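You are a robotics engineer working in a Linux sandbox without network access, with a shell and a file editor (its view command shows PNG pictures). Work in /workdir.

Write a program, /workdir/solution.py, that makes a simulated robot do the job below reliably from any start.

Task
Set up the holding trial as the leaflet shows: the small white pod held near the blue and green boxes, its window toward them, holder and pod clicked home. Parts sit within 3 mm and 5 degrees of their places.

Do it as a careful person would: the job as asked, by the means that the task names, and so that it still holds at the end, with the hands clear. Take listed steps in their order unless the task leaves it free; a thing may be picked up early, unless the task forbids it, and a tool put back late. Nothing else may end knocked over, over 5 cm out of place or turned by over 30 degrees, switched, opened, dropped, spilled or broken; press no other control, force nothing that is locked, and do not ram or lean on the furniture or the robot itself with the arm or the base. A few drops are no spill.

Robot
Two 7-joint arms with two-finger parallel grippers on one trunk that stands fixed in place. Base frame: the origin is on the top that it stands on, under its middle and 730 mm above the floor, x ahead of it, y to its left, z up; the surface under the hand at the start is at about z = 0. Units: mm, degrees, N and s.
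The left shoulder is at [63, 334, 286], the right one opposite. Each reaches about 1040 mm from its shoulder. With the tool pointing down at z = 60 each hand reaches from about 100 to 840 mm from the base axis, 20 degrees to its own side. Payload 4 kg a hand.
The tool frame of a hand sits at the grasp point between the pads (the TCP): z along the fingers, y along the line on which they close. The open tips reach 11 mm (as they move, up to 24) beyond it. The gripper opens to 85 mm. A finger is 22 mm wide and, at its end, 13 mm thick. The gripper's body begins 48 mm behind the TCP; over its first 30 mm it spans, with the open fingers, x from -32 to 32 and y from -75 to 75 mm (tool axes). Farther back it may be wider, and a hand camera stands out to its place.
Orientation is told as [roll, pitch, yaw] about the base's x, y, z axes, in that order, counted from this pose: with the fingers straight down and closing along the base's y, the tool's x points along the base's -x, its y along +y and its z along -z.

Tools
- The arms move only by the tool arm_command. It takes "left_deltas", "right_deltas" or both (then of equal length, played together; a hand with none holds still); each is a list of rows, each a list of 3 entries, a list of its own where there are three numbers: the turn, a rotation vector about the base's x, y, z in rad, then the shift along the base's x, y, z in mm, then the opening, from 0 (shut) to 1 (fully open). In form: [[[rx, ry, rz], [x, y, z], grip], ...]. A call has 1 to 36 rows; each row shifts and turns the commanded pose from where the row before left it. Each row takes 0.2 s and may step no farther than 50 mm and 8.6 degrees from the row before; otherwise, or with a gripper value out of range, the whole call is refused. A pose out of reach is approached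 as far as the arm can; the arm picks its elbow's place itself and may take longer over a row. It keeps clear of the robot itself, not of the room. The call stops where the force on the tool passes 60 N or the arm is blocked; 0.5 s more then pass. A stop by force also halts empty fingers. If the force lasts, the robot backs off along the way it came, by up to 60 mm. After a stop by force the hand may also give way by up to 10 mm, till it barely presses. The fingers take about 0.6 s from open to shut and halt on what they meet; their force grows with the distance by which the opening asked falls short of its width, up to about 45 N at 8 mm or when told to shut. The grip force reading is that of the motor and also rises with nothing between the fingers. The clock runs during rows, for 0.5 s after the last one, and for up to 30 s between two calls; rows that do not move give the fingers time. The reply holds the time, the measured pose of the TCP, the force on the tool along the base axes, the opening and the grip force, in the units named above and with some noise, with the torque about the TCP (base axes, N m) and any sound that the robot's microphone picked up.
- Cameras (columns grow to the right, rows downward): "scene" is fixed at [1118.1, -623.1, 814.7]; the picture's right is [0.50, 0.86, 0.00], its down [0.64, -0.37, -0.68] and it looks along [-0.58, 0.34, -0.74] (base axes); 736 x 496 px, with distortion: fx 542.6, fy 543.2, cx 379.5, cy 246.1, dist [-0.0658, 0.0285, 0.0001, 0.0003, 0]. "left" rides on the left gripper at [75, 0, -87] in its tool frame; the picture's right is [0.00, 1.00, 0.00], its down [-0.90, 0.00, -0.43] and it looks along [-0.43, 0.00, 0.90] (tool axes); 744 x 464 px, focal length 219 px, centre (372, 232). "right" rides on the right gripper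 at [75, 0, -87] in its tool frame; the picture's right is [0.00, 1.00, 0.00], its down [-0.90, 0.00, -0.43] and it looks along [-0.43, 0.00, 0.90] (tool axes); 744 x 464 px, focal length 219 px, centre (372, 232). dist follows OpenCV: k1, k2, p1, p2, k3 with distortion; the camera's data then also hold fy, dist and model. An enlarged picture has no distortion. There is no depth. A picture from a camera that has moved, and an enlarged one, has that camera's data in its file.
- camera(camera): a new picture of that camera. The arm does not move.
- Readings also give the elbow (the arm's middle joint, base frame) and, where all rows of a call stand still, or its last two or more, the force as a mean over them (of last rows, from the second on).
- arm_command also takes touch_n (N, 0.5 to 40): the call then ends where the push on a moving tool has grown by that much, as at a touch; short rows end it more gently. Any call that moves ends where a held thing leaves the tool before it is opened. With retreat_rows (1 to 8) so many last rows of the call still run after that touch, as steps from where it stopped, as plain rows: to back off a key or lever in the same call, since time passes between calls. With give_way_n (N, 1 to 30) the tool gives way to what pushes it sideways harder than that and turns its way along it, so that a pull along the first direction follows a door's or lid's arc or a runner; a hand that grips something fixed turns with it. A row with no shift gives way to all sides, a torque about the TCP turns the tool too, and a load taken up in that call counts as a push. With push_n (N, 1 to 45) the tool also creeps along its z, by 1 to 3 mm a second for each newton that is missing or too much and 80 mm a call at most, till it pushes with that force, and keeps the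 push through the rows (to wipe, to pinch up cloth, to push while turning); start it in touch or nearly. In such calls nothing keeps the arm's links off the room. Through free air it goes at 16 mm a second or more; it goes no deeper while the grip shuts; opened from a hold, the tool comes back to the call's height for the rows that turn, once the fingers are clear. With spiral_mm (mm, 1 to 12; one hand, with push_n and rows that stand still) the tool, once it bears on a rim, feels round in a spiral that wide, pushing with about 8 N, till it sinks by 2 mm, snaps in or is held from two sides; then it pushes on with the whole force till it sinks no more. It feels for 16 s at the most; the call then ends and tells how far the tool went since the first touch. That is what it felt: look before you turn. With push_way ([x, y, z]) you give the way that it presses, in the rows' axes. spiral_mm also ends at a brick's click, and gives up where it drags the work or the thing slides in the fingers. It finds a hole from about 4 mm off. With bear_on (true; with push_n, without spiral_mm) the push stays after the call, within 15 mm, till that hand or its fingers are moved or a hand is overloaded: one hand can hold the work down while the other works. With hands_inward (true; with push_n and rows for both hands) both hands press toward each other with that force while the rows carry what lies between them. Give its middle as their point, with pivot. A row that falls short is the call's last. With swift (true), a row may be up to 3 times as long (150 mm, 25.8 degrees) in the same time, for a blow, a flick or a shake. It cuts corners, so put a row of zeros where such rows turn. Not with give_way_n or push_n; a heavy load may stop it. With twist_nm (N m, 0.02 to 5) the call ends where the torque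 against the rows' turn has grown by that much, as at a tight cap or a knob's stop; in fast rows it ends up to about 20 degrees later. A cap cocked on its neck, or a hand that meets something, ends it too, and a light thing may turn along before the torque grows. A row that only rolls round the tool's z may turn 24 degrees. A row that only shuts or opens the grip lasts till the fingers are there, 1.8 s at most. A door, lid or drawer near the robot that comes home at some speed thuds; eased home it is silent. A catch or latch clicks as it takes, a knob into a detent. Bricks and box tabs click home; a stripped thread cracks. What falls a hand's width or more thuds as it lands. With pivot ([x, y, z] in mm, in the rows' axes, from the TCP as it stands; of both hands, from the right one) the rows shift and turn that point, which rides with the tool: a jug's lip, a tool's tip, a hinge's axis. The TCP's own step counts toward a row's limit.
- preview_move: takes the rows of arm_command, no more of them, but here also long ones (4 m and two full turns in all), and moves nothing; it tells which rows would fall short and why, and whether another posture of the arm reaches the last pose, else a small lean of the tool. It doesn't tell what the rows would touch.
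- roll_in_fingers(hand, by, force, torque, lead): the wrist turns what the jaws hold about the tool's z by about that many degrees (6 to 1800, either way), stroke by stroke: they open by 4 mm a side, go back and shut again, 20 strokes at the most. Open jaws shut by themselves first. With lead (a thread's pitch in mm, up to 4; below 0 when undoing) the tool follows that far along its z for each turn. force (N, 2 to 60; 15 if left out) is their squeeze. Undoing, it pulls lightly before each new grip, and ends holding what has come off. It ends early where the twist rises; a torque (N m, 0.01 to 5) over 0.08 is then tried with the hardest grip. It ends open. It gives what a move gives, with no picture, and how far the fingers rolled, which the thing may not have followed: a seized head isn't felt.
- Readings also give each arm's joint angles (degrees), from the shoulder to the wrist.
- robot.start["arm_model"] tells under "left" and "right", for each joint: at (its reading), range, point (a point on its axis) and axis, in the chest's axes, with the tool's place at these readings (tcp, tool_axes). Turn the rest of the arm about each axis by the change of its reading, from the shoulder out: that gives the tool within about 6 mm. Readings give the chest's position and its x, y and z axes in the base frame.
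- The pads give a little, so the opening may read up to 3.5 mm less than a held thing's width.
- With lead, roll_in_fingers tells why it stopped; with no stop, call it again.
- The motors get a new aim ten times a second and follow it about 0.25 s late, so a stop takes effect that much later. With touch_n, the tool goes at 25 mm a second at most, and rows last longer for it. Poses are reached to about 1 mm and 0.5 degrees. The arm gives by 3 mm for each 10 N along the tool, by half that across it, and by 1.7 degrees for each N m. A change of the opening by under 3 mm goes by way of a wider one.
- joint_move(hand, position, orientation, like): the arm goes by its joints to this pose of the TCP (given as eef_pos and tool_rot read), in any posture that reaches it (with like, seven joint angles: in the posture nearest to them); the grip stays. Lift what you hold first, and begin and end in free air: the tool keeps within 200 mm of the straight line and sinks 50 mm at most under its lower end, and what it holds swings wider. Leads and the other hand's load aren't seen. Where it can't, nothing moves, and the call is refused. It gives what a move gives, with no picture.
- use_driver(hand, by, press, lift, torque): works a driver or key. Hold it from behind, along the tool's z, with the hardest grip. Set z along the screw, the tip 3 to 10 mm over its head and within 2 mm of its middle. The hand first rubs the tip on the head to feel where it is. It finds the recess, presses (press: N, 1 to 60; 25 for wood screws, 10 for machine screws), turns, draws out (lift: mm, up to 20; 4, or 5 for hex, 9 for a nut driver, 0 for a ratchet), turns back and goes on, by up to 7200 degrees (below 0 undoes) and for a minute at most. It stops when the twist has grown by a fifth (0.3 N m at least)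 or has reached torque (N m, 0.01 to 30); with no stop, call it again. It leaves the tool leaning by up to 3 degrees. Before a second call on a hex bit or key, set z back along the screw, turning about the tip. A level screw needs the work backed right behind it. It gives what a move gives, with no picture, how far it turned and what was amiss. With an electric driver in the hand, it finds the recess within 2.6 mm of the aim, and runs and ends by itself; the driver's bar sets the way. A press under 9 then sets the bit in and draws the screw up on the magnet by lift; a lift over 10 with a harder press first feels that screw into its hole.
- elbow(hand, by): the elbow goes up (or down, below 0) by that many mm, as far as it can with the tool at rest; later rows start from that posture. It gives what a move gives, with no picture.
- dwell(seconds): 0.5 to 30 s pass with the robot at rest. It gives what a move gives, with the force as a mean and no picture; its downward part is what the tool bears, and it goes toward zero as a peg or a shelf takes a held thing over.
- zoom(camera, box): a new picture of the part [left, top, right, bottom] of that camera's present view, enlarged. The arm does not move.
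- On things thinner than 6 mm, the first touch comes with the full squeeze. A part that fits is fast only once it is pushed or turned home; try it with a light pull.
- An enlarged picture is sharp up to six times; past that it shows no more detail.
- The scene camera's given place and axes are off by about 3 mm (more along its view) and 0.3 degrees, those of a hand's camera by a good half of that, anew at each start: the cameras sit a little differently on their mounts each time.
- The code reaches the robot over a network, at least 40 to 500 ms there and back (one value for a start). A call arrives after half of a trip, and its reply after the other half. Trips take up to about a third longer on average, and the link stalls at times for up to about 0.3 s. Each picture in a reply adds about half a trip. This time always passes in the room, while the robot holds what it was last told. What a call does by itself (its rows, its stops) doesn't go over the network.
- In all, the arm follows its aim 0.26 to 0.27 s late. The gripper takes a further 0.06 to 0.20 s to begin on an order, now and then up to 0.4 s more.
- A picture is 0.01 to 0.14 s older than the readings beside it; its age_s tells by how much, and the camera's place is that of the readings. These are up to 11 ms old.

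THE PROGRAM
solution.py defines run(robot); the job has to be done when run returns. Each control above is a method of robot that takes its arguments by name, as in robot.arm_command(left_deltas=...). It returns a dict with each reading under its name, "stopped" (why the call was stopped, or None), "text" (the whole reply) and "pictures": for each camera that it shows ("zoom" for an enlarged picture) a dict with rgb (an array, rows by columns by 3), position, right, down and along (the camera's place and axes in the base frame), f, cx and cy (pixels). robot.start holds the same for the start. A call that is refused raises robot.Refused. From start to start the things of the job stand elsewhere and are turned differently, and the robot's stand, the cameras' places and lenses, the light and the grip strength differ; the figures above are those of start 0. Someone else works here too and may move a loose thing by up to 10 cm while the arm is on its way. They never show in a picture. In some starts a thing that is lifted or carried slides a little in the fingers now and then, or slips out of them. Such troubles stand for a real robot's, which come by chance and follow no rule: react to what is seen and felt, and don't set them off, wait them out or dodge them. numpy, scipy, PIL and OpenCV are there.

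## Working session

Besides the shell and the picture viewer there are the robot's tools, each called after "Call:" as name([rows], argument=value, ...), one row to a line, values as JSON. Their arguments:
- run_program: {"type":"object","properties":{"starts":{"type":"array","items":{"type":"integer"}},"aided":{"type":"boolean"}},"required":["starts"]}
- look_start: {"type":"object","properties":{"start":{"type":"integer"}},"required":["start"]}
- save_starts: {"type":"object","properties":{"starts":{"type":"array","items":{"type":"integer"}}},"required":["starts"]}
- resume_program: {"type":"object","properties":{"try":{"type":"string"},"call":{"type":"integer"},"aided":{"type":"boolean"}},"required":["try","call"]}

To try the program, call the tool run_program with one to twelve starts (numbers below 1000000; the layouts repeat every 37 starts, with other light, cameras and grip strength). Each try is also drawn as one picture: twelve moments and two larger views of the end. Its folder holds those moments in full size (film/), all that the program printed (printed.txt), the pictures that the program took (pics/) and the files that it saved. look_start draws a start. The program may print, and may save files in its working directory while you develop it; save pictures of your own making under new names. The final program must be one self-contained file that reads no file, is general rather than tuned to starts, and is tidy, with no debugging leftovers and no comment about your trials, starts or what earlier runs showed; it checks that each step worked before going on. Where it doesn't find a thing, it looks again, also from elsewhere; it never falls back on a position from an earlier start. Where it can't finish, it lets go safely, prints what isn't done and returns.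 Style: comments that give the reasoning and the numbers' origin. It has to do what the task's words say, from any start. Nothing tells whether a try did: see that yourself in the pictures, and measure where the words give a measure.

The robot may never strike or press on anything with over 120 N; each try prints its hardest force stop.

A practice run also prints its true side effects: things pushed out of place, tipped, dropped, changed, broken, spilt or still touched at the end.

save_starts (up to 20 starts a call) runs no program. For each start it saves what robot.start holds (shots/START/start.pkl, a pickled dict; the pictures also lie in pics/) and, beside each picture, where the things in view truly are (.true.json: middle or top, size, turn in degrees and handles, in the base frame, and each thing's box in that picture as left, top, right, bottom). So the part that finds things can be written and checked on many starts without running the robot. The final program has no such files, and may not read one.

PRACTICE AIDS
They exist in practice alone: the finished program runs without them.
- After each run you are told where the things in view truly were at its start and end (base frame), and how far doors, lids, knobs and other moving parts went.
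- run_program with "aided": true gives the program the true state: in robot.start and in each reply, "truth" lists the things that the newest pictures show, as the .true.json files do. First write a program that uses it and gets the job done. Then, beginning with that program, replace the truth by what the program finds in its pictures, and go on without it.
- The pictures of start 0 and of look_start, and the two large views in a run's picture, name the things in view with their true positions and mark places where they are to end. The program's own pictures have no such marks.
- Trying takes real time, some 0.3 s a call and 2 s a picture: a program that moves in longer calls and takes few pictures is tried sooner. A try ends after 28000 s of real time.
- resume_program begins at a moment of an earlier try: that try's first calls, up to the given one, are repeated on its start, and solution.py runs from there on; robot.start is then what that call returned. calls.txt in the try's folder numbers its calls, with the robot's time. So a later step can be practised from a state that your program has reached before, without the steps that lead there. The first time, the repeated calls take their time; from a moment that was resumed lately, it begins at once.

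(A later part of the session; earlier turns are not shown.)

```bash
cd /workdir; cat src/60_arm.py; cat dev/trace.py dev/x9.py dev/o2.py dev/lib.py build.sh dev/err.py dev/sum.sh
```

```text
# --------------------------------------------------------------------------------- arm

MOST_ROWS = 36


def row(start, end, opening):
    return [turn_between(start, end).tolist(), (end[:3, 3] - start[:3, 3]).tolist(), opening]


class Arm:
    """Drives the right arm and takes pictures with its camera."""

    def __init__(self, robot):
        self.robot, self.reply, self.model = robot, robot.start, Kinematics(robot.start)
        # Rows add to the commanded pose, about which the tool wanders by up to 1 mm.
        self.aim, self.opening = self.pose, WIDEST
        self.wide = robot.start["pictures"]["right"]
        self.mount = inverse(self.pose) @ camera_pose(self.wide)
        self.white = None
        self.snapped = False  # Whether a catch was last heard to take rather than to let go.

    @property
    def pose(self):
        return tool_pose(self.reply)

    @property
    def posture(self):
        return np.array(self.reply["right_joint angles"])

    @property
    def width(self):
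        return self.reply["right_width"]

    def call(self, control, **arguments):
        """Uses one of the robot's moves. Returns why it was stopped, or None."""
        try:
            self.reply = getattr(self.robot, control)(**arguments)
        except self.robot.Refused as refusal:
            raise Setback(f"{control} was refused: {refusal}") from None
        for sound in re.findall("snap|pop", str(self.reply.get("heard"))):
            self.snapped = sound == "snap"
        if self.reply["stopped"]:
            self.aim = self.pose
        return self.reply["stopped"]

    def run_rows(self, poses, **options):
        """One row to each of the poses. Returns why they were stopped, or None."""
        for first in range(0, len(poses), MOST_ROWS):
            path = [self.aim, *poses[first:first + MOST_ROWS]]
            rows = [row(a, b, self.opening / WIDEST) for a, b in itertools.pairwise(path)]
            self.aim = path[-1]
            if stopped := self.call("arm_command", right_deltas=rows, **options):
                return stopped

    def follow(self, *runs):
        """Goes through runs of poses in free air, at up to 140 mm a second."""
        poses = [self.aim]
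        for run in runs:
            for pose in run:
                poses += list(line(poses[-1], pose, 28))
            poses.append(poses[-1])  # The arm is a row late; without a pause it cuts the corner.
        stopped = self.run_rows(poses[1:])
        if stopped and "left the tool" in stopped:
            raise Setback("the part has slipped out of the fingers")
        if stopped or np.linalg.norm(self.pose[:3, 3] - self.aim[:3, 3]) > 8:
            # The way back is known to be clear.
            got = np.argmin([len(line(pose, self.aim, 4)) for pose in poses])
            self.run_rows([*line(self.aim, poses[got], 28), *poses[got::-1]])
            raise Setback(stopped or "the arm fell short")

    def feel(self, goal, force, step=4):
        """Goes straight to the goal, and tells whether a touch of that force ended it.

        The stop comes a row late, so the push grows by another 2 N for each mm of step.
        """
        way = unit(goal[:3, 3] - self.aim[:3, 3])
        if not self.run_rows(line(self.aim, goal, step), touch_n=force):
            return False
        # The commanded pose stays on the line, as far along it as the tool has got.
        self.aim = moved(goal, way * (way @ (self.pose[:3, 3] - goal[:3, 3])))
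        return True

    def feel_round(self):
        """Slides the held part round on a rim till it sinks into the hole."""
        if not self.run_rows([self.aim] * 3, push_n=8, push_way=[0, 0, -1], spiral_mm=3):
            self.joint_move(self.pose, self.posture)  # The commanded pose has crept on unseen.

    def press(self, home):
        """Pushes down to the pose and past it till a catch takes, then eases off.

        Arm and fingers give 1 mm for 2 N. A catch needs about 14 N, and from about 18 N on the
        part may slide in the fingers, so the push grows only as far as needed. Under it the arm
        also bends aside by up to 3 mm; each step takes that back, and is short while it lasts.
        """
        aside, depth = np.zeros(3), min(home[2, 3] - self.aim[2, 3], 0)
        while depth < 19:
            stopped = self.run_rows([moved(home, aside - depth * Z)] * 2)
            if stopped or self.reply["right_wrist_force"][2] > 26 or (self.snapped and depth > 2):
                break
            off = (self.pose - home)[:3, 3] * (1, 1, 0)
            aside = np.clip(aside - 0.7 * off, -4, 4)
            depth += 2 if np.linalg.norm(off) < 0.7 else 0.6
        self.run_rows(line(self.aim, self.pose, 5))

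    def open_to(self, width):
        self.opening = min(width, WIDEST)
        self.run_rows([self.aim])

    def joint_move(self, tool, posture):
        angles = Rotation.from_matrix(tool[:3, :3] @ DOWN).as_euler("xyz", degrees=True)
        stopped = self.call("joint_move", hand="right", position=tool[:3, 3].tolist(),
                            orientation=angles.tolist(), like=posture.tolist())
        if stopped:
            raise Setback(stopped)
        self.aim = tool

    def take_posture(self, tool):
        """Goes to the pose by the joints, with the elbow straight up as the plans assume."""
        self.joint_move(tool, self.model.solve(tool[None])[0][0])

    def raise_elbow(self):
        """Rows let the elbow drift aside; this brings it back with the tool at rest."""
        if abs(self.posture[2]) > 12:
            self.call("elbow", hand="right", by=200)

    def make_room(self):
        """Lifts both hands above the leaflet, and parks the left one before its own column."""
        left = tool_pose(self.reply, "left")
        parked = frame(left[:3, :3], self.model.base * (1, -1, 1) + (360, -30, 350))
        raised = moved(self.aim, max(350 - self.aim[2, 3], 0) * Z)
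        count = len(line(left, parked, 40)) + 3
        rows = [[[0, 0, 0], ((end - start)[:3, 3] / count).tolist(), 1]
                for start, end in ((left, parked), (self.aim, raised))]
        self.aim = raised
        self.call("arm_command", left_deltas=rows[:1] * count, right_deltas=rows[1:] * count)

    def look(self, points=None):
        """A view from the hand at rest: the whole picture, or enlarged to hold the points."""
        self.call("dwell", seconds=0.5)
        tool = self.pose
        camera = tool @ self.mount
        if points is None:
            picture = self.robot.camera(camera="right")["pictures"]["right"]
            self.white = white_of(picture["rgb"])
        else:
            whole = View(self.wide, camera, None)
            pixels = np.clip(whole.project(points), 0, whole.size)
            share = np.clip((np.ptp(pixels, axis=0) / whole.size).max(), 1 / 6, 1)  # Sharp to 6x.
            half = share * whole.size / 2
            middle = np.clip((pixels.min(0) + pixels.max(0)) / 2, half, whole.size - half)
            part = np.r_[middle - half, middle + half].round().astype(int).tolist()
            picture = self.robot.zoom(camera="right", box=part)["pictures"]["zoom"]
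        # The camera doesn't see itself or its bracket, the gripper's last two boxes.
        hand = gripper_boxes(self.width)[:-2]
        joints = self.model.forward(self.posture[None])[1][0]
        upper_arm = np.linspace(joints[1], joints[3], 8)[:, None] + box(55, 55, 55)
        return View(picture, camera, self.white, [(tool, hand), (np.eye(4), upper_arm)])
import pickle, time, traceback
NAMES={'trial plate':PLATE,'green trial box':GREEN,'blue trial box':BLUE,'pod holder':HOLDER,'small white pod':POD,'leaflet':LEAFLET}
LOG=open('log.txt','w'); STATE=dict(job=None,truth={},n=0,calls=0); VIEWS=[]
def log(*a):
    j=STATE['job']; print(f"{j.arm.reply['t']:6.1f} c{STATE['calls']}" if j else '',*a,file=LOG,flush=True)
def desc(shape,pose):
    if pose is None: return 'None'
    c=apply(pose,shape.middle); R=pose[:3,:3]
    return f"({c[0]:.1f},{c[1]:.1f},{c[2]:.1f}) y{np.degrees(np.arctan2(R[1,0],R[0,0])):.1f} t{np.degrees(np.arccos(np.clip(R[2,2],-1,1))):.1f}"
def tr(shape):
    t=STATE['truth'].get(shape); return f"T{tuple(int(x) for x in t['centre'])} y{t['yaw']:.0f} t{t['tilt']}" if t else ''
def wrap(owner,name,before=None,after=None):
    f=getattr(owner,name) if not isinstance(owner,dict) else owner[name]
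    def g(*a,**k):
        if before: before(*a,**k)
        t0=time.time()
        try: r=f(*a,**k)
        except Setback as e:
            if not getattr(e,'told',0): e.told=1; log('!! SETBACK in',name,':',e)
            raise
        if after: after(r,time.time()-t0,*a,**k)
        return r
    if isinstance(owner,dict): owner[name]=g
    else: setattr(owner,name,g)
class Spy:
    def __init__(s,robot): s.r=robot; s.start=robot.start; s.Refused=robot.Refused
    def __getattr__(s,n):
        def f(**k):
            STATE['calls']+=1
            r=getattr(s.r,n)(**k)
            for t in r.get('truth',[]):
                if t['name'] in NAMES: STATE['truth'][NAMES[t['name']]]=t
            if r.get('stopped') or r.get('heard'):
                log('   ',n,{a:b for a,b in k.items() if 'deltas' not in a and a!='push_way'},'heard',r.get('heard'),str(r['stopped'])[:70].replace('(right hand)',''),r.get('right_eef_pos'),'w',r.get('right_width'),r.get('the right tool went since the first touch',''))
            if n=='joint_move':
                d=np.round(np.array(k['like'])-STATE['job'].arm.posture)
                if abs(d).max()>15: log('    posture fix',d)
            if n in('zoom','camera'): STATE['pic']=list(r['pictures'].values())[0]
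            return r
        return f
def _look(v,dt,arm,*a):
    v.id=len(VIEWS); j=STATE['job']
    p=dict(STATE['pic']); p['rgb']=cv2.imencode('.png',p['rgb'])[1]
    VIEWS.append(dict(pic=p,tool=arm.pose,mount=arm.mount,white=arm.white,width=arm.width,poses={k.name:x for k,x in j.poses.items()},held=j.held and j.held.name,hold=j.hold,truth={k.name:t for k,t in STATE['truth'].items()},call=STATE['calls']))
wrap(Arm,'look',after=_look)
def _search(r,dt,shape,views,others,keys,*a,**k):
    k='leaning' if len(keys[1])>200 else ''; keys=keys[0]
    if not r: log('  search',shape.name,'nothing',len(keys),'keys',tr(shape)); return
    b=r[0]; riv=[f for f in r if shape.error(f.pose,b.pose)[1]>30 or shape.error(f.pose,b.pose)[0]>25]
    log(f"  search {shape.name[:5]} v{[v.id for v in views]} m{b.match:.2f} e{b.evidence:.0f} iv{b.in_view:.1f}",desc(shape,b.pose),tr(shape),f"rival m{riv[0].match:.2f} e{riv[0].evidence:.0f}" if riv else '',k or '',f'{dt:.0f}s')
wrap(globals(),'search',after=_search)
def _lastview(job):
    p=VIEWS[-1]['pic']; return View(dict(p,rgb=cv2.imdecode(p['rgb'],1)),job.arm.pose@job.arm.mount,job.arm.white,[(job.arm.pose,gripper_boxes(job.arm.width)[:-2])])
def _conf(r,dt,job,shape,pose):
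    o=job.room.solids(shape)+([(job.arm.pose@job.hold,job.held.boxes)] if job.held else [])
    f=Fit(shape,r,[_lastview(job)],o); log(f'  confirm {shape.name[:5]} v{len(VIEWS)-1} m{f.match:.2f} iv{f.in_view:.2f} moved',np.round(shape.error(r,pose),1),desc(shape,r),tr(shape))
wrap(Job,'confirm',after=_conf)
def _mh0(job): STATE['hold']=job.hold
def _mh(r,dt,job):
    d=job.hold@inverse(STATE['hold']); m=job.held.middle
    p=VIEWS[-1]['pic']; v=View(dict(p,rgb=cv2.imdecode(p['rgb'],1)),job.arm.pose@job.arm.mount,job.arm.white,[(job.arm.pose,gripper_boxes(job.arm.width)[:-2])])
    f=Fit(job.held,job.arm.pose@job.hold,[v],job.room.solids())
    log(f'  hold v{len(VIEWS)-1} m{f.match:.2f} change',np.round(apply(job.hold,m)-apply(STATE['hold'],m),1),np.round(np.degrees(turn_between(STATE['hold'],job.hold)),1),desc(job.held,job.arm.pose@job.hold),tr(job.held),f'{dt:.0f}s')
wrap(Job,'measure_hold',_mh0,_mh)
wrap(Job,'calibrate',after=lambda r,dt,job: log('calibrated',np.round(job.arm.mount[:3,3],2),desc(PLATE,job.poses[PLATE]),tr(PLATE)))
wrap(Job,'overview',before=lambda job,*a: log('overview',a))
wrap(Job,'step',before=lambda job,part: log('STEP',part.name))
for n in ('examine','pick','insert','carry','set_down','move_aside','travel','free_hand','find','check_grip'): wrap(Job,n)
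wrap(Job,'push_home',after=lambda r,dt,job,t: log('  push_home',r,'snapped',job.arm.snapped,'err place',np.round(job.held.error(job.arm.pose@job.hold,job.room.place(job.held)),1),'F',job.arm.reply['right_wrist_force']))
def _tf(r,dt,room,part,grips,targets):
    if r is None: log('  transfer: none',len(targets[0]),f'{dt:.0f}s'); return
    w,g,t=r; log(f'  transfer w{w:.0f} tilt {tilt(room.poses[part]@g):.0f}->{tilt(t@g):.0f} tip',np.round(apply(g,finger_reach(w)*Z)),'to',desc(part,t),'q',np.round(room.model.solve(np.array([room.poses[part]@g,t@g]))[0]).astype(int).tolist(),f'{dt:.0f}s')
wrap(Room,'transfer',after=_tf)
# PRESSLOG
def _p0(arm,home): STATE['home']=home
def _p1(r,dt,arm,home): STATE['home']=None
wrap(Arm,'press',_p0,_p1)
def _rr(r,dt,arm,poses,**k):
    h=STATE.get('home')
    if h is not None:
        j=STATE['job']; p=arm.pose@j.hold; t=h@j.hold
        log('     press aim',np.round((arm.aim-h)[:3,3],1),'tool',np.round((arm.pose-h)[:3,3],1),'rot',np.round(np.degrees(turn_between(h,arm.pose)),1),'F',arm.reply['right_wrist_force'],'snap',arm.snapped)
wrap(Arm,'run_rows',after=_rr)
_init=Job.__init__
def _ji(s,robot): _init(s,Spy(robot)); STATE['job']=s
Job.__init__=_ji
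_run=run
def run(robot):
    t0=time.time()
    try: _run(robot)
    except Exception: log(traceback.format_exc()); raise
    finally:
        log('END',{k.name[:5]:(tuple(int(x) for x in t['centre']),t['yaw'],t['tilt']) for k,t in STATE['truth'].items()},'undone',[p.name for p in STATE['job'].undone()],f'real {time.time()-t0:.0f}s, cpu {time.process_time():.0f}s, pics {len(VIEWS)}')
        pickle.dump(dict(views=VIEWS,start={k:v for k,v in robot.start.items() if k!='pictures'}),open('views.pkl','wb'))
# practice only: lets parts go in mid-carry to exercise the recovery
_rng=np.random.default_rng(int(time.time()*1000)%2**32)
_left={GREEN:int(_rng.random()<0.4),BLUE:int(_rng.random()<0.7),HOLDER:1,POD:2}
_follow=Arm.follow
def follow(self,*runs):
    j=STATE['job']
    if j.held and len(runs)>=3 and _left[j.held]>0 and j.held not in j.poses and np.linalg.norm((runs[-1][-1]@j.hold)[:2,3]-j.room.place(j.held)[:2,3])<10:
        _left[j.held]-=1
        poses=[self.aim]
        for r in runs:
            for p in r: poses+=list(line(poses[-1],p,28))
        k=len(poses)-1-int(_rng.choice([0,1,2,3,4,5,6,7,8]))
        k=max(k,1)
        _follow(self,poses[1:k+1])
        if _rng.random()<0.5: _follow(self,[moved(self.aim,_rng.normal(size=3)*(6,6,0))])
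        log('DROP',j.held.name,desc(j.held,self.pose@j.hold))
        self.open_to(j.span+8); self.run_rows([self.aim]*2); _follow(self,[moved(self.aim,70*Z)]); self.open_to(0)
        raise Setback('dropped on purpose')
    return _follow(self,*runs)
Arm.follow=follow
# replays spot() for a part on saved overview pictures: RUN:PART:firstview:n
exec(open('/workdir/dev/views.py').read().split("if __name__")[0])
for a in sys.argv[1:]:
    run,name,first,n=a.split(':'); first,n=int(first),int(n); part=BY[name]
    D=load(run); V=D['views']; job=Job.__new__(Job); job.room=room=Room(MODEL); job.poses=room.poses; job.leads={}; job.doubted=set()
    room.poses.update({BY[k]:p for k,p in V[first]['poses'].items() if k!=name}); views=[mkview(d) for d in V[first:first+n]]
    T=V[first+n-1]['truth'][name]; room.chart(views); places=room.places
    rooms=np.min([distance_to(places,*s) for s in room.robot],axis=0); table=places[(room.inland(places)>-30)&(places[:,0]>0)&(rooms>65)]
    places=np.vstack([table,room.perches(part)]); places=places[np.linalg.norm((places-room.place(part)[:3,3])[:,:2],axis=1)<350]
    t=time.time(); job.spot(part,views,places); L=([room.poses.pop(part)] if part in room.poses else [])+job.leads[part]
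    print(a,'truth',T['centre'],T['yaw'],T['tilt'],f'{time.time()-t:.0f}s',sorted(k.name[:3] for k in room.poses))
    for p in L: f=Fit(part,p,views,room.solids()); print('    ',desc(part,p),f'm{f.match:.2f} e{f.evidence:.0f}')
    del D,V
import glob,pickle,time,sys
for _f in sorted(glob.glob('/workdir/src/*.py')): exec(compile(open(_f).read(),_f,'exec'))
from PIL import Image
NAMES={'trial plate':PLATE,'green trial box':GREEN,'blue trial box':BLUE,'pod holder':HOLDER,'small white pod':POD,'leaflet':LEAFLET}
def desc(shape,pose):
    c=apply(pose,shape.middle); R=pose[:3,:3]
    return f"({c[0]:.1f},{c[1]:.1f},{c[2]:.1f}) yaw {np.degrees(np.arctan2(R[1,0],R[0,0])):.1f} tilt {np.degrees(np.arccos(np.clip(R[2,2],-1,1))):.1f} zdir {np.degrees(np.arctan2(R[1,2],R[0,2])):.0f}"
def overlay(view,things,k=1,others=[]):
    im=cv2.resize(view.rgb,None,fx=k,fy=k,interpolation=cv2.INTER_CUBIC)
    for shape,pose in things:
        s=view.sees_on(shape,pose,shape.dense[0],others)
        for p in view.project(apply(pose,shape.dense[0][s])):
            u,v=(p*k).astype(int)
            im[v,u]=(255,0,0)
    return im
#!/bin/bash
cd /workdir
python3 - "$@" <<'P'
import glob,sys
parts=[open(f).read().strip('\n') for f in sorted(glob.glob('src/*.py'))+sys.argv[1:]]
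open('solution.py','w').write('\n\n\n'.join(parts)+'\n')
P
python3 -m py_compile solution.py && wc -l solution.py
# end errors of traced aided runs against the nominal places from the true plate pose
import re,glob,sys,ast,numpy as np
NOM={'green':(-36,30),'blue ':(-24,74),'holde':(66,72.5),'pod':(66,121.7)}
for pat in sys.argv[1:]:
  for f in sorted(glob.glob(f'/workdir/runs/{pat}*/log.txt')):
    t=open(f).read(); m=re.search(r'([\d.]+) c(\d+) END (\{.*\}) undone (\[.*?\])',t)
    if not m: print(f,'NO END'); continue
    d=ast.literal_eval(m[3]); s=''
    if 'plate' in d:
      (px,py,_),yaw,_=d['plate']; u=np.array([np.cos(np.radians(yaw)),np.sin(np.radians(yaw))])
      for k,(a,z) in NOM.items():
        c,y,tl=d[k]; e=np.linalg.norm(np.r_[np.array(c[:2])-(px,py)-a*u,c[2]-z]); dy=(y-yaw+90)%180-90 if k=='blue ' else (y-yaw+180)%360-180
        s+=f' {k} {e:.1f}/{dy:+.0f}/{tl}'
    print(f.split('/')[3],m[1],s,m[4],'setb',t.count('SETBACK'),'drops',t.count('left the tool; the comm ['),'pops',t.count('heard pop'),'phF',t.count('push_home False'),'TRACEBACK' if 'Traceback' in t else '')
#!/bin/bash
# short summary of traced runs: dev/sum.sh 019
for d in /workdir/runs/$1*; do echo "== $(basename $d)"; grep -E "SETBACK|END|push_home False|transfer|Traceback|Error|askew|nothing|leaves|left the" $d/log.txt | sed -E 's/ q \[\[.*//; s/, .leafl.: .*\} undone/ undone/' | cut -c1-${2:-210}; done
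```

```bash
cd /workdir; diff src_025/50_planning.py src/50_planning.py | head -250; cat dev/views.py; cat dev/p1.py
```

```text
49a50,54
> def bottom(tools, load):
>     """The height of a load's lowest corner at each tool pose."""
>     return np.min([lowest(tools @ offset, boxes) for offset, boxes in load], axis=0)
> 
> 
63c68,71
<         self.bare = np.zeros((0, 3))  # Places on the table at which a part may be set down.
---
>         self.places = model.base + (350, 50, 0) + flat_grid(640, 8)  # All that the hand reaches.
>         # At first the table is only known to be where the robot stands.
>         self.outline = ConvexHull(model.base[:2] * [(1, 1), (1, -1), (0, 0)])
>         self.bare = np.zeros((0, 3))  # Places at which a part stands flat.
85a94,114
>     def chart(self, views):
>         """Adds what overviews show of the table to its outline, and notes the bare places."""
>         white, even = ground(views, self.solids(), self.places, self.poses[PLATE][:3, 3])
>         known = np.vstack([self.outline.points[self.outline.vertices], self.places[white, :2]])
>         self.outline = ConvexHull(known)
>         # The dark mat looks like the floor, so it is told by lying within the outline.
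>         self.bare = self.places[even & (self.inland(self.places) > 50)][::3]
> 
>     def inland(self, points):
>         """How far in from the table's edge the points lie."""
>         sides = self.outline.equations
>         return -(points[..., :2] @ sides[:, :2].T + sides[:, 2]).max(-1)
> 
>     def perches(self, part):
>         """Places on and against the plate and the earlier parts, where this one may land."""
>         near = self.places[np.linalg.norm(self.places - self.poses[PLATE][:3, 3], axis=1) < 140]
>         points = np.concatenate([near + height * Z for height in range(16, 120, 18)])
>         gaps = np.min([distance_to(points, self.place(shape), shape.boxes)
>                        for shape in [PLATE] + PARTS[:PARTS.index(part)]], axis=0)
>         return points[(gaps > 0) & (gaps < 10)]
> 
193c222,224
<         costs, chosen = detours / 200 + 4 * ramp(rooms, 140, 60), []
---
>         # A part that slips out on its way may bounce 130 mm, so the table's edge is shunned.
>         costs = detours / 200 + 4 * ramp(rooms, 140, 60) + 4 * ramp(self.inland(spots), 170, 70)
>         chosen = []
221a253,255
>         # Beside the table there may be a chair or other furniture, which only a high hand clears.
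>         over_table = self.inland(apply(tools, corners(hull(hand)[0]))).min(1) > -40
>         able &= over_table | (lowest(tools, hand) > 300)
227c261,263
<             costs += 6 * np.exp(-(np.degrees(np.arccos(np.clip(cosine, -1, 1))) / 35) ** 2)
---
>             apart = np.degrees(np.arccos(np.clip(cosine, -1, 1)))
>             able &= apart > 10
>             costs += 6 * np.exp(-(apart / 35) ** 2)
232c268,280
<         """Three runs of poses: up, across and down.
---
>         """Three runs of poses: up, across as little above the floor level as may be, and down."""
>         best, most = None, 1
>         for level in range(floor, floor + 220, 15):
>             tops = [self.raised(end, load, level) for end in (start, goal)]
>             for across in self.crossings(*tops):
>                 room = self.clearance(across, load).min()
>                 if room > most + 2 and bottom(across, load).min() > floor - 8:
>                     best, most = [tops[0][None], across, goal[None]], room
>                 if most > 18:
>                     return best
>         if best is None:
>             raise Setback("there is no clear way for the hand")
>         return best
234,235c282,285
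<         The load crosses as little above the floor level as it can: the lower a part is
<         carried, the less it bounces if it slips out.
---
>     def low_route(self, start, goal, load):
>         """Runs of poses that keep low over open table, and rise only before what is in the way.
> 
>         The lower a part is carried, the less it bounces if it slips out.
237,245c287,294
<         for least, more in itertools.product((18, 9, 3), (0, 20, 45, 75, 110, 150, 200)):
<             tops = [self.raised(end, load, floor + more) for end in (start, goal)]
<             if any(top is None for top in tops):
<                 continue
<             for across in self.crossings(*tops):
<                 bottom = min(lowest(across @ offset, boxes).min() for offset, boxes in load)
<                 if bottom > floor - 8 and self.clearance(across, load).min() > least:
<                     return tops[0][None], across, goal[None]
<         raise Setback("there is no clear way for the hand")
---
>         up, across, down = self.route(start, goal, load, LIFT)
>         low = moved(across, np.outer(LIFT - bottom(across, load), Z))
>         free = (self.clearance(low, load) > 25) & (self.reach(low)[1] > 0)
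>         if free[:2].all() and not free.all():
>             stage = low[free.argmin() - 1]
>             with contextlib.suppress(Setback):
>                 return self.route(start, stage, load, LIFT) + self.route(stage, goal, load, LIFT)
>         return [up, across, down]
248,249c297,301
<         """The pose with the load up at that level: straight up, or aslant where the reach ends."""
<         rise = level - min(lowest(tool @ offset, boxes) for offset, boxes in load)
---
>         """The pose with the load up at that level: straight up if it can be, else aslant.
> 
>         If there is no way up, it is the pose as it is.
>         """
>         rise = level - bottom(tool, load)
253c305,307
<         tops = moved(tool, rise * (Z + np.outer((0, 0.3, -0.3, 0.6, -0.6, 1), inward)))
---
>         sides = turn(Z, (0, 180, 90, -90, 45, -45, 135, -135)) @ inward
>         ways = np.vstack([Z] + [Z + slant * sides for slant in (0.3, 0.6, 1)])
>         tops = moved(tool, rise * ways)
257a312
>         return tool
264c319
<         ends = self.model.solve(np.array([start, goal]))[0]
---
>         ends, margins = self.reach(np.array([start, goal]))
269a325,326
>         # An arm that has got outside the limits has to be let back in.
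>         least = np.linspace(np.clip(margins[0] - 1, -40, -SPARE), -SPARE, len(swung))
271c328
<             if self.reach(poses[1:], postures[1:])[1].min() > -SPARE:
---
>             if (self.reach(poses, postures)[1] > least).all():
exec(open('/workdir/dev/lib.py').read())
BY={s.name:s for s in NAMES.values()}
def load(run):
    global MODEL
    D=pickle.load(open(glob.glob(f'/workdir/runs/{run}/views.pkl')[0],'rb')); MODEL=Kinematics(D['start']); return D
def mkview(d):
    p=dict(d['pic']); p['rgb']=cv2.imdecode(p['rgb'],1)
    j=MODEL.forward(MODEL.solve(d['tool'][None])[0])[1][0]
    return View(p,d['tool']@d['mount'],d['white'],[(d['tool'],gripper_boxes(d['width'])[:-2]),(np.eye(4),np.linspace(j[1],j[3],8)[:,None]+box(55,55,55))])
def things(d):
    t=[(BY[k],p) for k,p in d['poses'].items()]
    if d['held'] and d['held'] not in d['poses']: t.append((BY[d['held']],d['tool']@d['hold']))
    return t
def draw(d,th=None):
    v=mkview(d); th=things(d) if th is None else th; im=v.rgb.copy()
    for sh,p in th:
        oth=[(q,s.boxes) for s,q in th if s is not sh]
        s=v.sees_on(sh,p,sh.dense[0],oth)
        for x in v.project(apply(p,sh.dense[0][s])):
            cv2.circle(im,(int(x[0]),int(x[1])),1,(255,0,0),-1)
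    return im
if __name__=='__main__':
    D=load(sys.argv[1]); ims=[]
    for i in sys.argv[2:]:
        raw=i.endswith('r'); i=int(i.rstrip('r'))
        im=mkview(D['views'][i]).rgb.copy() if raw else draw(D['views'][i])
        im=cv2.resize(im,(744,464)); cv2.putText(im,str(i),(5,25),0,0.8,(255,0,255),2); ims.append(im)
    while len(ims)%2: ims.append(ims[0]*0)
    Image.fromarray(np.vstack([np.hstack(ims[k:k+2]) for k in range(0,len(ims),2)])).save('/workdir/v.png')
exec(open('/workdir/dev/lib.py').read())
import json
def layout(s):
    st=pickle.load(open(f'/workdir/shots/{s}/start.pkl','rb')); th={}
    for c in ['scene','left','right']:
        for t in json.load(open(f'/workdir/shots/{s}/pics/000_{c}.true.json'))['things']:
            if t['name'] in NAMES: th[NAMES[t['name']]]=t
    room=Room(Kinematics(st))
    th.setdefault(PLATE,dict(centre=[590,-357,17],yaw=135,tilt=0))
    for sh,t in th.items():
        R=turn(Z,t['yaw']); c=np.array(t['centre'],float)
        if sh is LEAFLET: room.poses[sh]=frame(R,c*(1,1,0))@frame(turn(X,-60)@turn(Z,180),(0,96,0)) if 0 else frame(turn(Z,t['yaw'])@turn(X,60),c*(1,1,0)+R@(0,-96,0)); continue
        if t['tilt']>45: R=R@turn(Y if s%2 else X,90) @np.eye(3); R=turn(Z,0 if s%2 else 90)@R
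        room.poses[sh]=moved(sh.resting(R[None],max(0,t.get('foot_top_z',[0])[0]))[0],c*(1,1,0))
    g=flat_grid(600,20)+(400,-300,0); u=g[:,0]+g[:,1]
    end=th[PLATE]['centre'][0]-th[PLATE]['centre'][1]+560
    on=((u<490)&(u>-340)&(g[:,0]-g[:,1]<end)) if s!=9 else (g[:,0]<390)&(g[:,1]>-780)
    room.outline=ConvexHull(g[on,:2]); room.bare=g[room.inland(g)>50]
    return st,room
if __name__=='__main__':
  for s in map(int,sys.argv[1:]):
    st,room=layout(s); out=f'{s:2d}'; t0=time.time()
    mount=inverse(tool_pose(st))@camera_pose(st['pictures']['right'])
    aim=frame(DOWN,(400,-100,350))
    for part in PARTS:
      out+=f' | {part.name[0]}'
      for k in range(3):
        try:
            used=[]
            for i in range(2):
                t=room.viewpoints(part,room.poses[part],mount,room.model.solve(aim[None])[0][0],used)[0]; used.append(t@mount)
                room.route(aim,t,[(np.eye(4),gripper_boxes(85))],HEADROOM); aim=t
            plan=room.transfer(part,room.seating_grips(part),room.seats(part)); direct=bool(plan)
            plan=plan or room.transfer(part,grasps_of(part),room.stops(part,room.poses[part]))
            if not plan: out+=' NONE'; room.poses[part]=room.seat(part); break
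            w,g,t=plan; pick=room.poses[part]@g
            out+=f" {'' if direct else 'STOP '}w{w:.0f} {tilt(pick):.0f}>{tilt(t@g):.0f} z{apply(g,finger_reach(w)*Z)[2]:.0f}"
            room.route(aim,pick@BACK,[(np.eye(4),gripper_boxes(w+PLAY))],HEADROOM)
            del room.poses[part]
            ps=moved(t,np.outer(np.arange(20,80,5),Z)); c=room.clearance(ps,[(np.eye(4),part.boxes)]); above=ps[np.argmax(c>=min(14,c.max()))]
            r=room.low_route(moved(pick,LIFT*Z),above@g,[(np.eye(4),gripper_boxes(w)),(inverse(g),part.boxes)])
            for x in r[1::3]: out+=f' h{lowest(x@inverse(g),part.boxes).max():.0f}x{np.linalg.norm((x[-1]@inverse(g)-x[0]@inverse(g))[:2,3]):.0f}'
            if not direct: out+=f' @{t[0,3]:.0f},{t[1,3]:.0f}'
            room.poses[part]=t; aim=t@g@BACK
            if direct: break
        except Setback as e: out+=f' !!{e}'; room.poses[part]=room.seat(part); break
    print(out,f'{time.time()-t0:.0f}s',flush=True)
```

```bash
cd /workdir; for s in 111 124; do echo == $s; grep -nE "SETBACK|DROP|Dead|STEP|END|transfer" runs/026_start$s/log.txt | cut -c1-220 | tail -25; done
```

```text
== 111
137: 522.3 c250 !! SETBACK in travel : there is no clear way for the hand
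138: 522.3 c250 !! SETBACK in travel : there is no clear way for the hand
139: 522.3 c250 !! SETBACK in travel : there is no clear way for the hand
140: 522.3 c250 !! SETBACK in overview : the hand can't get up for an overview
142: 522.3 c250 !! SETBACK in travel : there is no clear way for the hand
143: 522.3 c250 !! SETBACK in travel : there is no clear way for the hand
144: 522.3 c250 !! SETBACK in travel : there is no clear way for the hand
145: 522.3 c250 !! SETBACK in travel : there is no clear way for the hand
146: 522.3 c250 !! SETBACK in overview : the hand can't get up for an overview
148: 522.3 c250 !! SETBACK in travel : there is no clear way for the hand
149: 522.3 c250 !! SETBACK in travel : there is no clear way for the hand
150: 522.3 c250 !! SETBACK in travel : there is no clear way for the hand
151: 522.3 c250 !! SETBACK in travel : there is no clear way for the hand
152: 522.3 c250 !! SETBACK in overview : the hand can't get up for an overview
154: 522.3 c250 !! SETBACK in travel : there is no clear way for the hand
155: 522.3 c250 !! SETBACK in travel : there is no clear way for the hand
156: 522.3 c250 !! SETBACK in travel : there is no clear way for the hand
157: 522.3 c250 !! SETBACK in travel : there is no clear way for the hand
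158: 522.3 c250 !! SETBACK in overview : the hand can't get up for an overview
160: 522.3 c250 !! SETBACK in travel : there is no clear way for the hand
161: 522.3 c250 !! SETBACK in travel : there is no clear way for the hand
162: 522.3 c250 !! SETBACK in travel : there is no clear way for the hand
163: 522.3 c250 !! SETBACK in travel : there is no clear way for the hand
164: 522.3 c250 !! SETBACK in overview : the hand can't get up for an overview
165: 522.3 c250 END {'green': ((615, -383, 30), 135.0, 0), 'blue ': ((607, -374, 74), 135.0, 0), 'holde': ((466, -369, 27), 133.0, 97), 'pod': ((516, -119, 14), -149.0, 90), 'leafl': ((345, -588, 133), 136.0, 0), 'plate'
== 124
217:1200.5 c606 !! SETBACK in travel : there is no clear way for the hand
218:1200.5 c606 !! SETBACK in travel : there is no clear way for the hand
219:1200.5 c606 !! SETBACK in travel : there is no clear way for the hand
220:1200.5 c606 !! SETBACK in overview : the hand can't get up for an overview
222:1200.5 c606 !! SETBACK in travel : there is no clear way for the hand
223:1200.5 c606 !! SETBACK in travel : there is no clear way for the hand
224:1200.5 c606 !! SETBACK in travel : there is no clear way for the hand
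225:1200.5 c606 !! SETBACK in travel : there is no clear way for the hand
226:1200.5 c606 !! SETBACK in overview : the hand can't get up for an overview
228:1200.5 c606 !! SETBACK in travel : there is no clear way for the hand
229:1200.5 c606 !! SETBACK in travel : there is no clear way for the hand
230:1200.5 c606 !! SETBACK in travel : there is no clear way for the hand
231:1200.5 c606 !! SETBACK in travel : there is no clear way for the hand
232:1200.5 c606 !! SETBACK in overview : the hand can't get up for an overview
234:1200.5 c606 !! SETBACK in travel : there is no clear way for the hand
235:1200.5 c606 !! SETBACK in travel : there is no clear way for the hand
236:1200.5 c606 !! SETBACK in travel : there is no clear way for the hand
237:1200.5 c606 !! SETBACK in travel : there is no clear way for the hand
238:1200.5 c606 !! SETBACK in overview : the hand can't get up for an overview
240:1200.5 c606 !! SETBACK in travel : there is no clear way for the hand
241:1200.5 c606 !! SETBACK in travel : there is no clear way for the hand
242:1200.5 c606 !! SETBACK in travel : there is no clear way for the hand
243:1200.5 c606 !! SETBACK in travel : there is no clear way for the hand
244:1200.5 c606 !! SETBACK in overview : the hand can't get up for an overview
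245:1200.5 c606 END {'green': ((545, -312, 30), 135.0, 0), 'blue ': ((537, -303, 74), 135.0, 0), 'holde': ((473, -239, 73), 135.0, 0), 'pod': ((346, -332, 19), 124.0, 90), 'leafl': ((362, -589, 133), 134.0, 0), 'plate': 
```

```bash
cd /workdir; for s in 111 124; do echo == $s; grep -nE "SETBACK" runs/026_start$s/log.txt | head -40 | grep -n "no clear" | head -1; awk '/no clear way/{print NR; exit}' runs/026_start$s/log.txt; n=$(awk '/no clear way/{print NR; exit}' runs/026_start$s/log.txt); sed -n "$((n-14)),$((n+1))p" runs/026_start$s/log.txt | cut -c1-260; tail -5 runs/026_start$s/calls.txt | cut -c1-400; done
```

```text
== 111
4:64: 522.3 c250 !! SETBACK in travel : there is no clear way for the hand
64
 452.4 c212   hold v34 m0.80 change [ 0.1  0.  -0.1] [ 0.1  0.2 -0.1] (607.4,-373.8,74.2) y134.6 t0.1 T(607, -374, 74) y135 t0 2s
 452.4 c212   push_home True snapped False err place [0.3 0.3] F [-0.2, -0.2, 0.6]
 458.8 c216   confirm blue  v35 m0.83 iv0.41 moved [0.7 0.3] (607.5,-373.9,74.3) y134.8 t0.6 T(607, -374, 74) y135 t0
 458.8 c216 STEP holder
 465.5 c220     posture fix [13. -1. 17.  0. -6. -0.  7.]
 475.0 c226     posture fix [-20.  -0. -24.  -0.   3.  -3.  -5.]
 477.9 c228   search holde v[36, 37] m0.76 e792 iv1.1 (298.4,-175.5,17.1) y90.0 t87.7 T(298, -176, 17) y91 t88 rival m0.35 e427  4s
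 477.9 c228   transfer w45 tilt 48->40 tip [-0. -0. 65.] to (543.4,-310.0,72.6) y134.9 t0.0 q [[60, 55, 0, 101, 24, 69, 13], [-12, 62, 0, 56, -21, 96, 151]] 0s
 490.5 c232     posture fix [10. -1. 17.  0. -7. -4.  9.]
 494.5 c235   confirm holde v38 m0.83 iv0.51 moved [0.3 0.2] (298.3,-175.3,17.0) y91.5 t87.9 T(298, -176, 17) y91 t88
 503.5 c241   hold v39 m0.68 change [ 0.  -0.1  0.1] [-0.  -0.  -0.1] (298.2,-174.7,46.4) y89.8 t87.9 T(298, -176, 46) y89 t88 2s
 511.6 c243 DROP holder (523.3,-308.6,115.3) y133.5 t11.0
 516.5 c247 !! SETBACK in carry : dropped on purpose
 522.3 c250 overview (0,)
 522.3 c250 !! SETBACK in travel : there is no clear way for the hand
 522.3 c250 !! SETBACK in travel : there is no clear way for the hand
246 515.0 s arm_command
247 516.5 s arm_command
248 517.3 s arm_command
249 518.7 s arm_command
250 522.3 s arm_command
== 124
6:156:1200.5 c606 !! SETBACK in travel : there is no clear way for the hand
156
1082.8 c551 STEP blue box
1120.9 c561     posture fix [13. -2. 18.  1. -8. -6.  8.]
1123.7 c563 STEP holder
1139.9 c572     posture fix [-16.  -1. -23.  -1.   8.  -6.  -8.]
1142.8 c574 STEP pod
1160.3 c584     posture fix [ 22.  -3.  30.   1. -10.  -6.  12.]
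1163.4 c586   search pod v[92, 93] m0.67 e490 iv1.5 (339.0,-298.8,14.5) y78.7 t89.1 T(339, -299, 14) y-44 t90 rival m0.46 e296  6s
1163.4 c586   transfer w38 tilt 39->50 tip [-13.  -0.  26.] to (472.8,-239.9,122.5) y134.9 t0.2 q [[26, 48, 0, 107, 19, 63, 14], [-10, 57, 0, 68, -27, 98, 152]] 0s
1174.4 c592   confirm pod v94 m0.70 iv0.70 moved [0.4 0.8] (339.0,-299.1,14.4) y85.0 t89.9 T(339, -299, 14) y-44 t90
1183.4 c598   hold v95 m0.73 change [ 0.  -0.  -0.2] [-0.  -0.6  0.1] (339.9,-298.6,43.5) y-115.6 t90.5 T(340, -299, 43) y-28 t90 2s
1189.7 c599 DROP pod (440.2,-250.0,191.9) y129.4 t29.4
1189.7 c600     arm_command {} heard thud None [461.5, -268.2, 206.7] w 46.0 
1194.9 c603 !! SETBACK in carry : dropped on purpose
1200.5 c606 overview (0,)
1200.5 c606 !! SETBACK in travel : there is no clear way for the hand
1200.5 c606 !! SETBACK in travel : there is no clear way for the hand
602 1193.3 s arm_command
603 1194.9 s arm_command
604 1195.7 s arm_command
605 1196.9 s arm_command
606 1200.5 s arm_command
```

```bash
cd /workdir; grep -nE "SETBACK|DROP|STEP|END|transfer|arm_command|search pod|hold v" runs/026_start131/log.txt | cut -c1-230 | tail -42 | head -34
```

```text
381:3375.8 c1572 !! SETBACK in carry : there is no clear way for the hand
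382:3379.7 c1573 !! SETBACK in carry : there is no clear way for the hand
383:3388.9 c1574 !! SETBACK in carry : there is no clear way for the hand
384:3401.0 c1575 !! SETBACK in carry : there is no clear way for the hand
385:3412.8 c1577     arm_command {'touch_n': 3} heard None stopped in row 17 : the force on the tool changed by as mu [467.6, -318.5, 59.0] w 28.1 
389:3465.6 c1604 STEP blue box
391:3490.5 c1616 STEP holder
393:3508.6 c1627 STEP pod
395:3525.7 c1638   search pod v[253, 254] m0.63 e451 iv1.3 (478.6,-288.1,44.3) y-39.2 t101.1 T(479, -288, 44) y-40 t101 rival m0.46 e268  3s
396:3525.7 c1638   transfer: none 1 0s
397:3525.7 c1638   transfer w28 tilt 54->60 tip [ 0.  8. 45.] to (337.8,-96.1,30.0) y180.0 t0.0 q [[-33, 53, 0, 107, -55, 64, 114], [-13, 56, 0, 136, -84, 58, 14]] 0s
399:3563.2 c1651   hold v256 m0.61 change [0.5 0.1 0.4] [-0.  -0.1  0.1] (479.8,-287.3,75.2) y-39.5 t101.4 T(480, -287, 75) y-40 t101 2s
400:3563.2 c1651 !! SETBACK in carry : there is no clear way for the hand
401:3567.3 c1652 !! SETBACK in carry : there is no clear way for the hand
402:3579.6 c1653 !! SETBACK in carry : there is no clear way for the hand
403:3601.6 c1654 !! SETBACK in carry : there is no clear way for the hand
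404:3616.2 c1656     arm_command {'touch_n': 3} heard None stopped in row 17 : the force on the tool changed by as mu [467.8, -321.2, 61.4] w 28.2 
406:3663.4 c1682 STEP blue box
408:3688.6 c1694 STEP holder
410:3709.1 c1705 STEP pod
412:3730.0 c1717   search pod v[265, 266] m0.60 e409 iv1.3 (479.1,-287.9,44.1) y-39.1 t101.0 T(479, -288, 44) y-39 t102 rival m0.45 e226  3s
413:3730.0 c1717   transfer: none 1 0s
414:3730.0 c1717   transfer w28 tilt 54->60 tip [ 0.  5. 43.] to (697.8,-472.1,30.0) y0.0 t0.0 q [[-32, 53, 0, 107, -55, 64, -66], [13, 74, 0, 53, 58, 82, -128]] 0s
417:3771.7 c1730   hold v268 m0.68 change [-0.2  0.1  0.3] [-0.1 -0.6  0.1] (479.8,-286.0,74.6) y-39.3 t101.9 T(480, -286, 75) y-39 t101 2s
418:3771.7 c1730 !! SETBACK in carry : there is no clear way for the hand
419:3776.0 c1731 !! SETBACK in carry : there is no clear way for the hand
420:3789.0 c1732 !! SETBACK in carry : there is no clear way for the hand
421:3810.2 c1733 !! SETBACK in carry : there is no clear way for the hand
422:3830.2 c1735     arm_command {'touch_n': 3} heard None stopped in row 17 : the force on the tool changed by as mu [468.8, -318.4, 60.0] w 27.9 
426:3883.3 c1762 STEP blue box
428:3908.3 c1774 STEP holder
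430:3928.6 c1785 STEP pod
432:3949.8 c1797   search pod v[277, 278] m0.59 e395 iv1.3 (479.8,-287.1,44.4) y-38.9 t101.3 T(480, -287, 44) y-39 t102 rival m0.44 e212  3s
433:3949.8 c1797   transfer: none 1 0s
```

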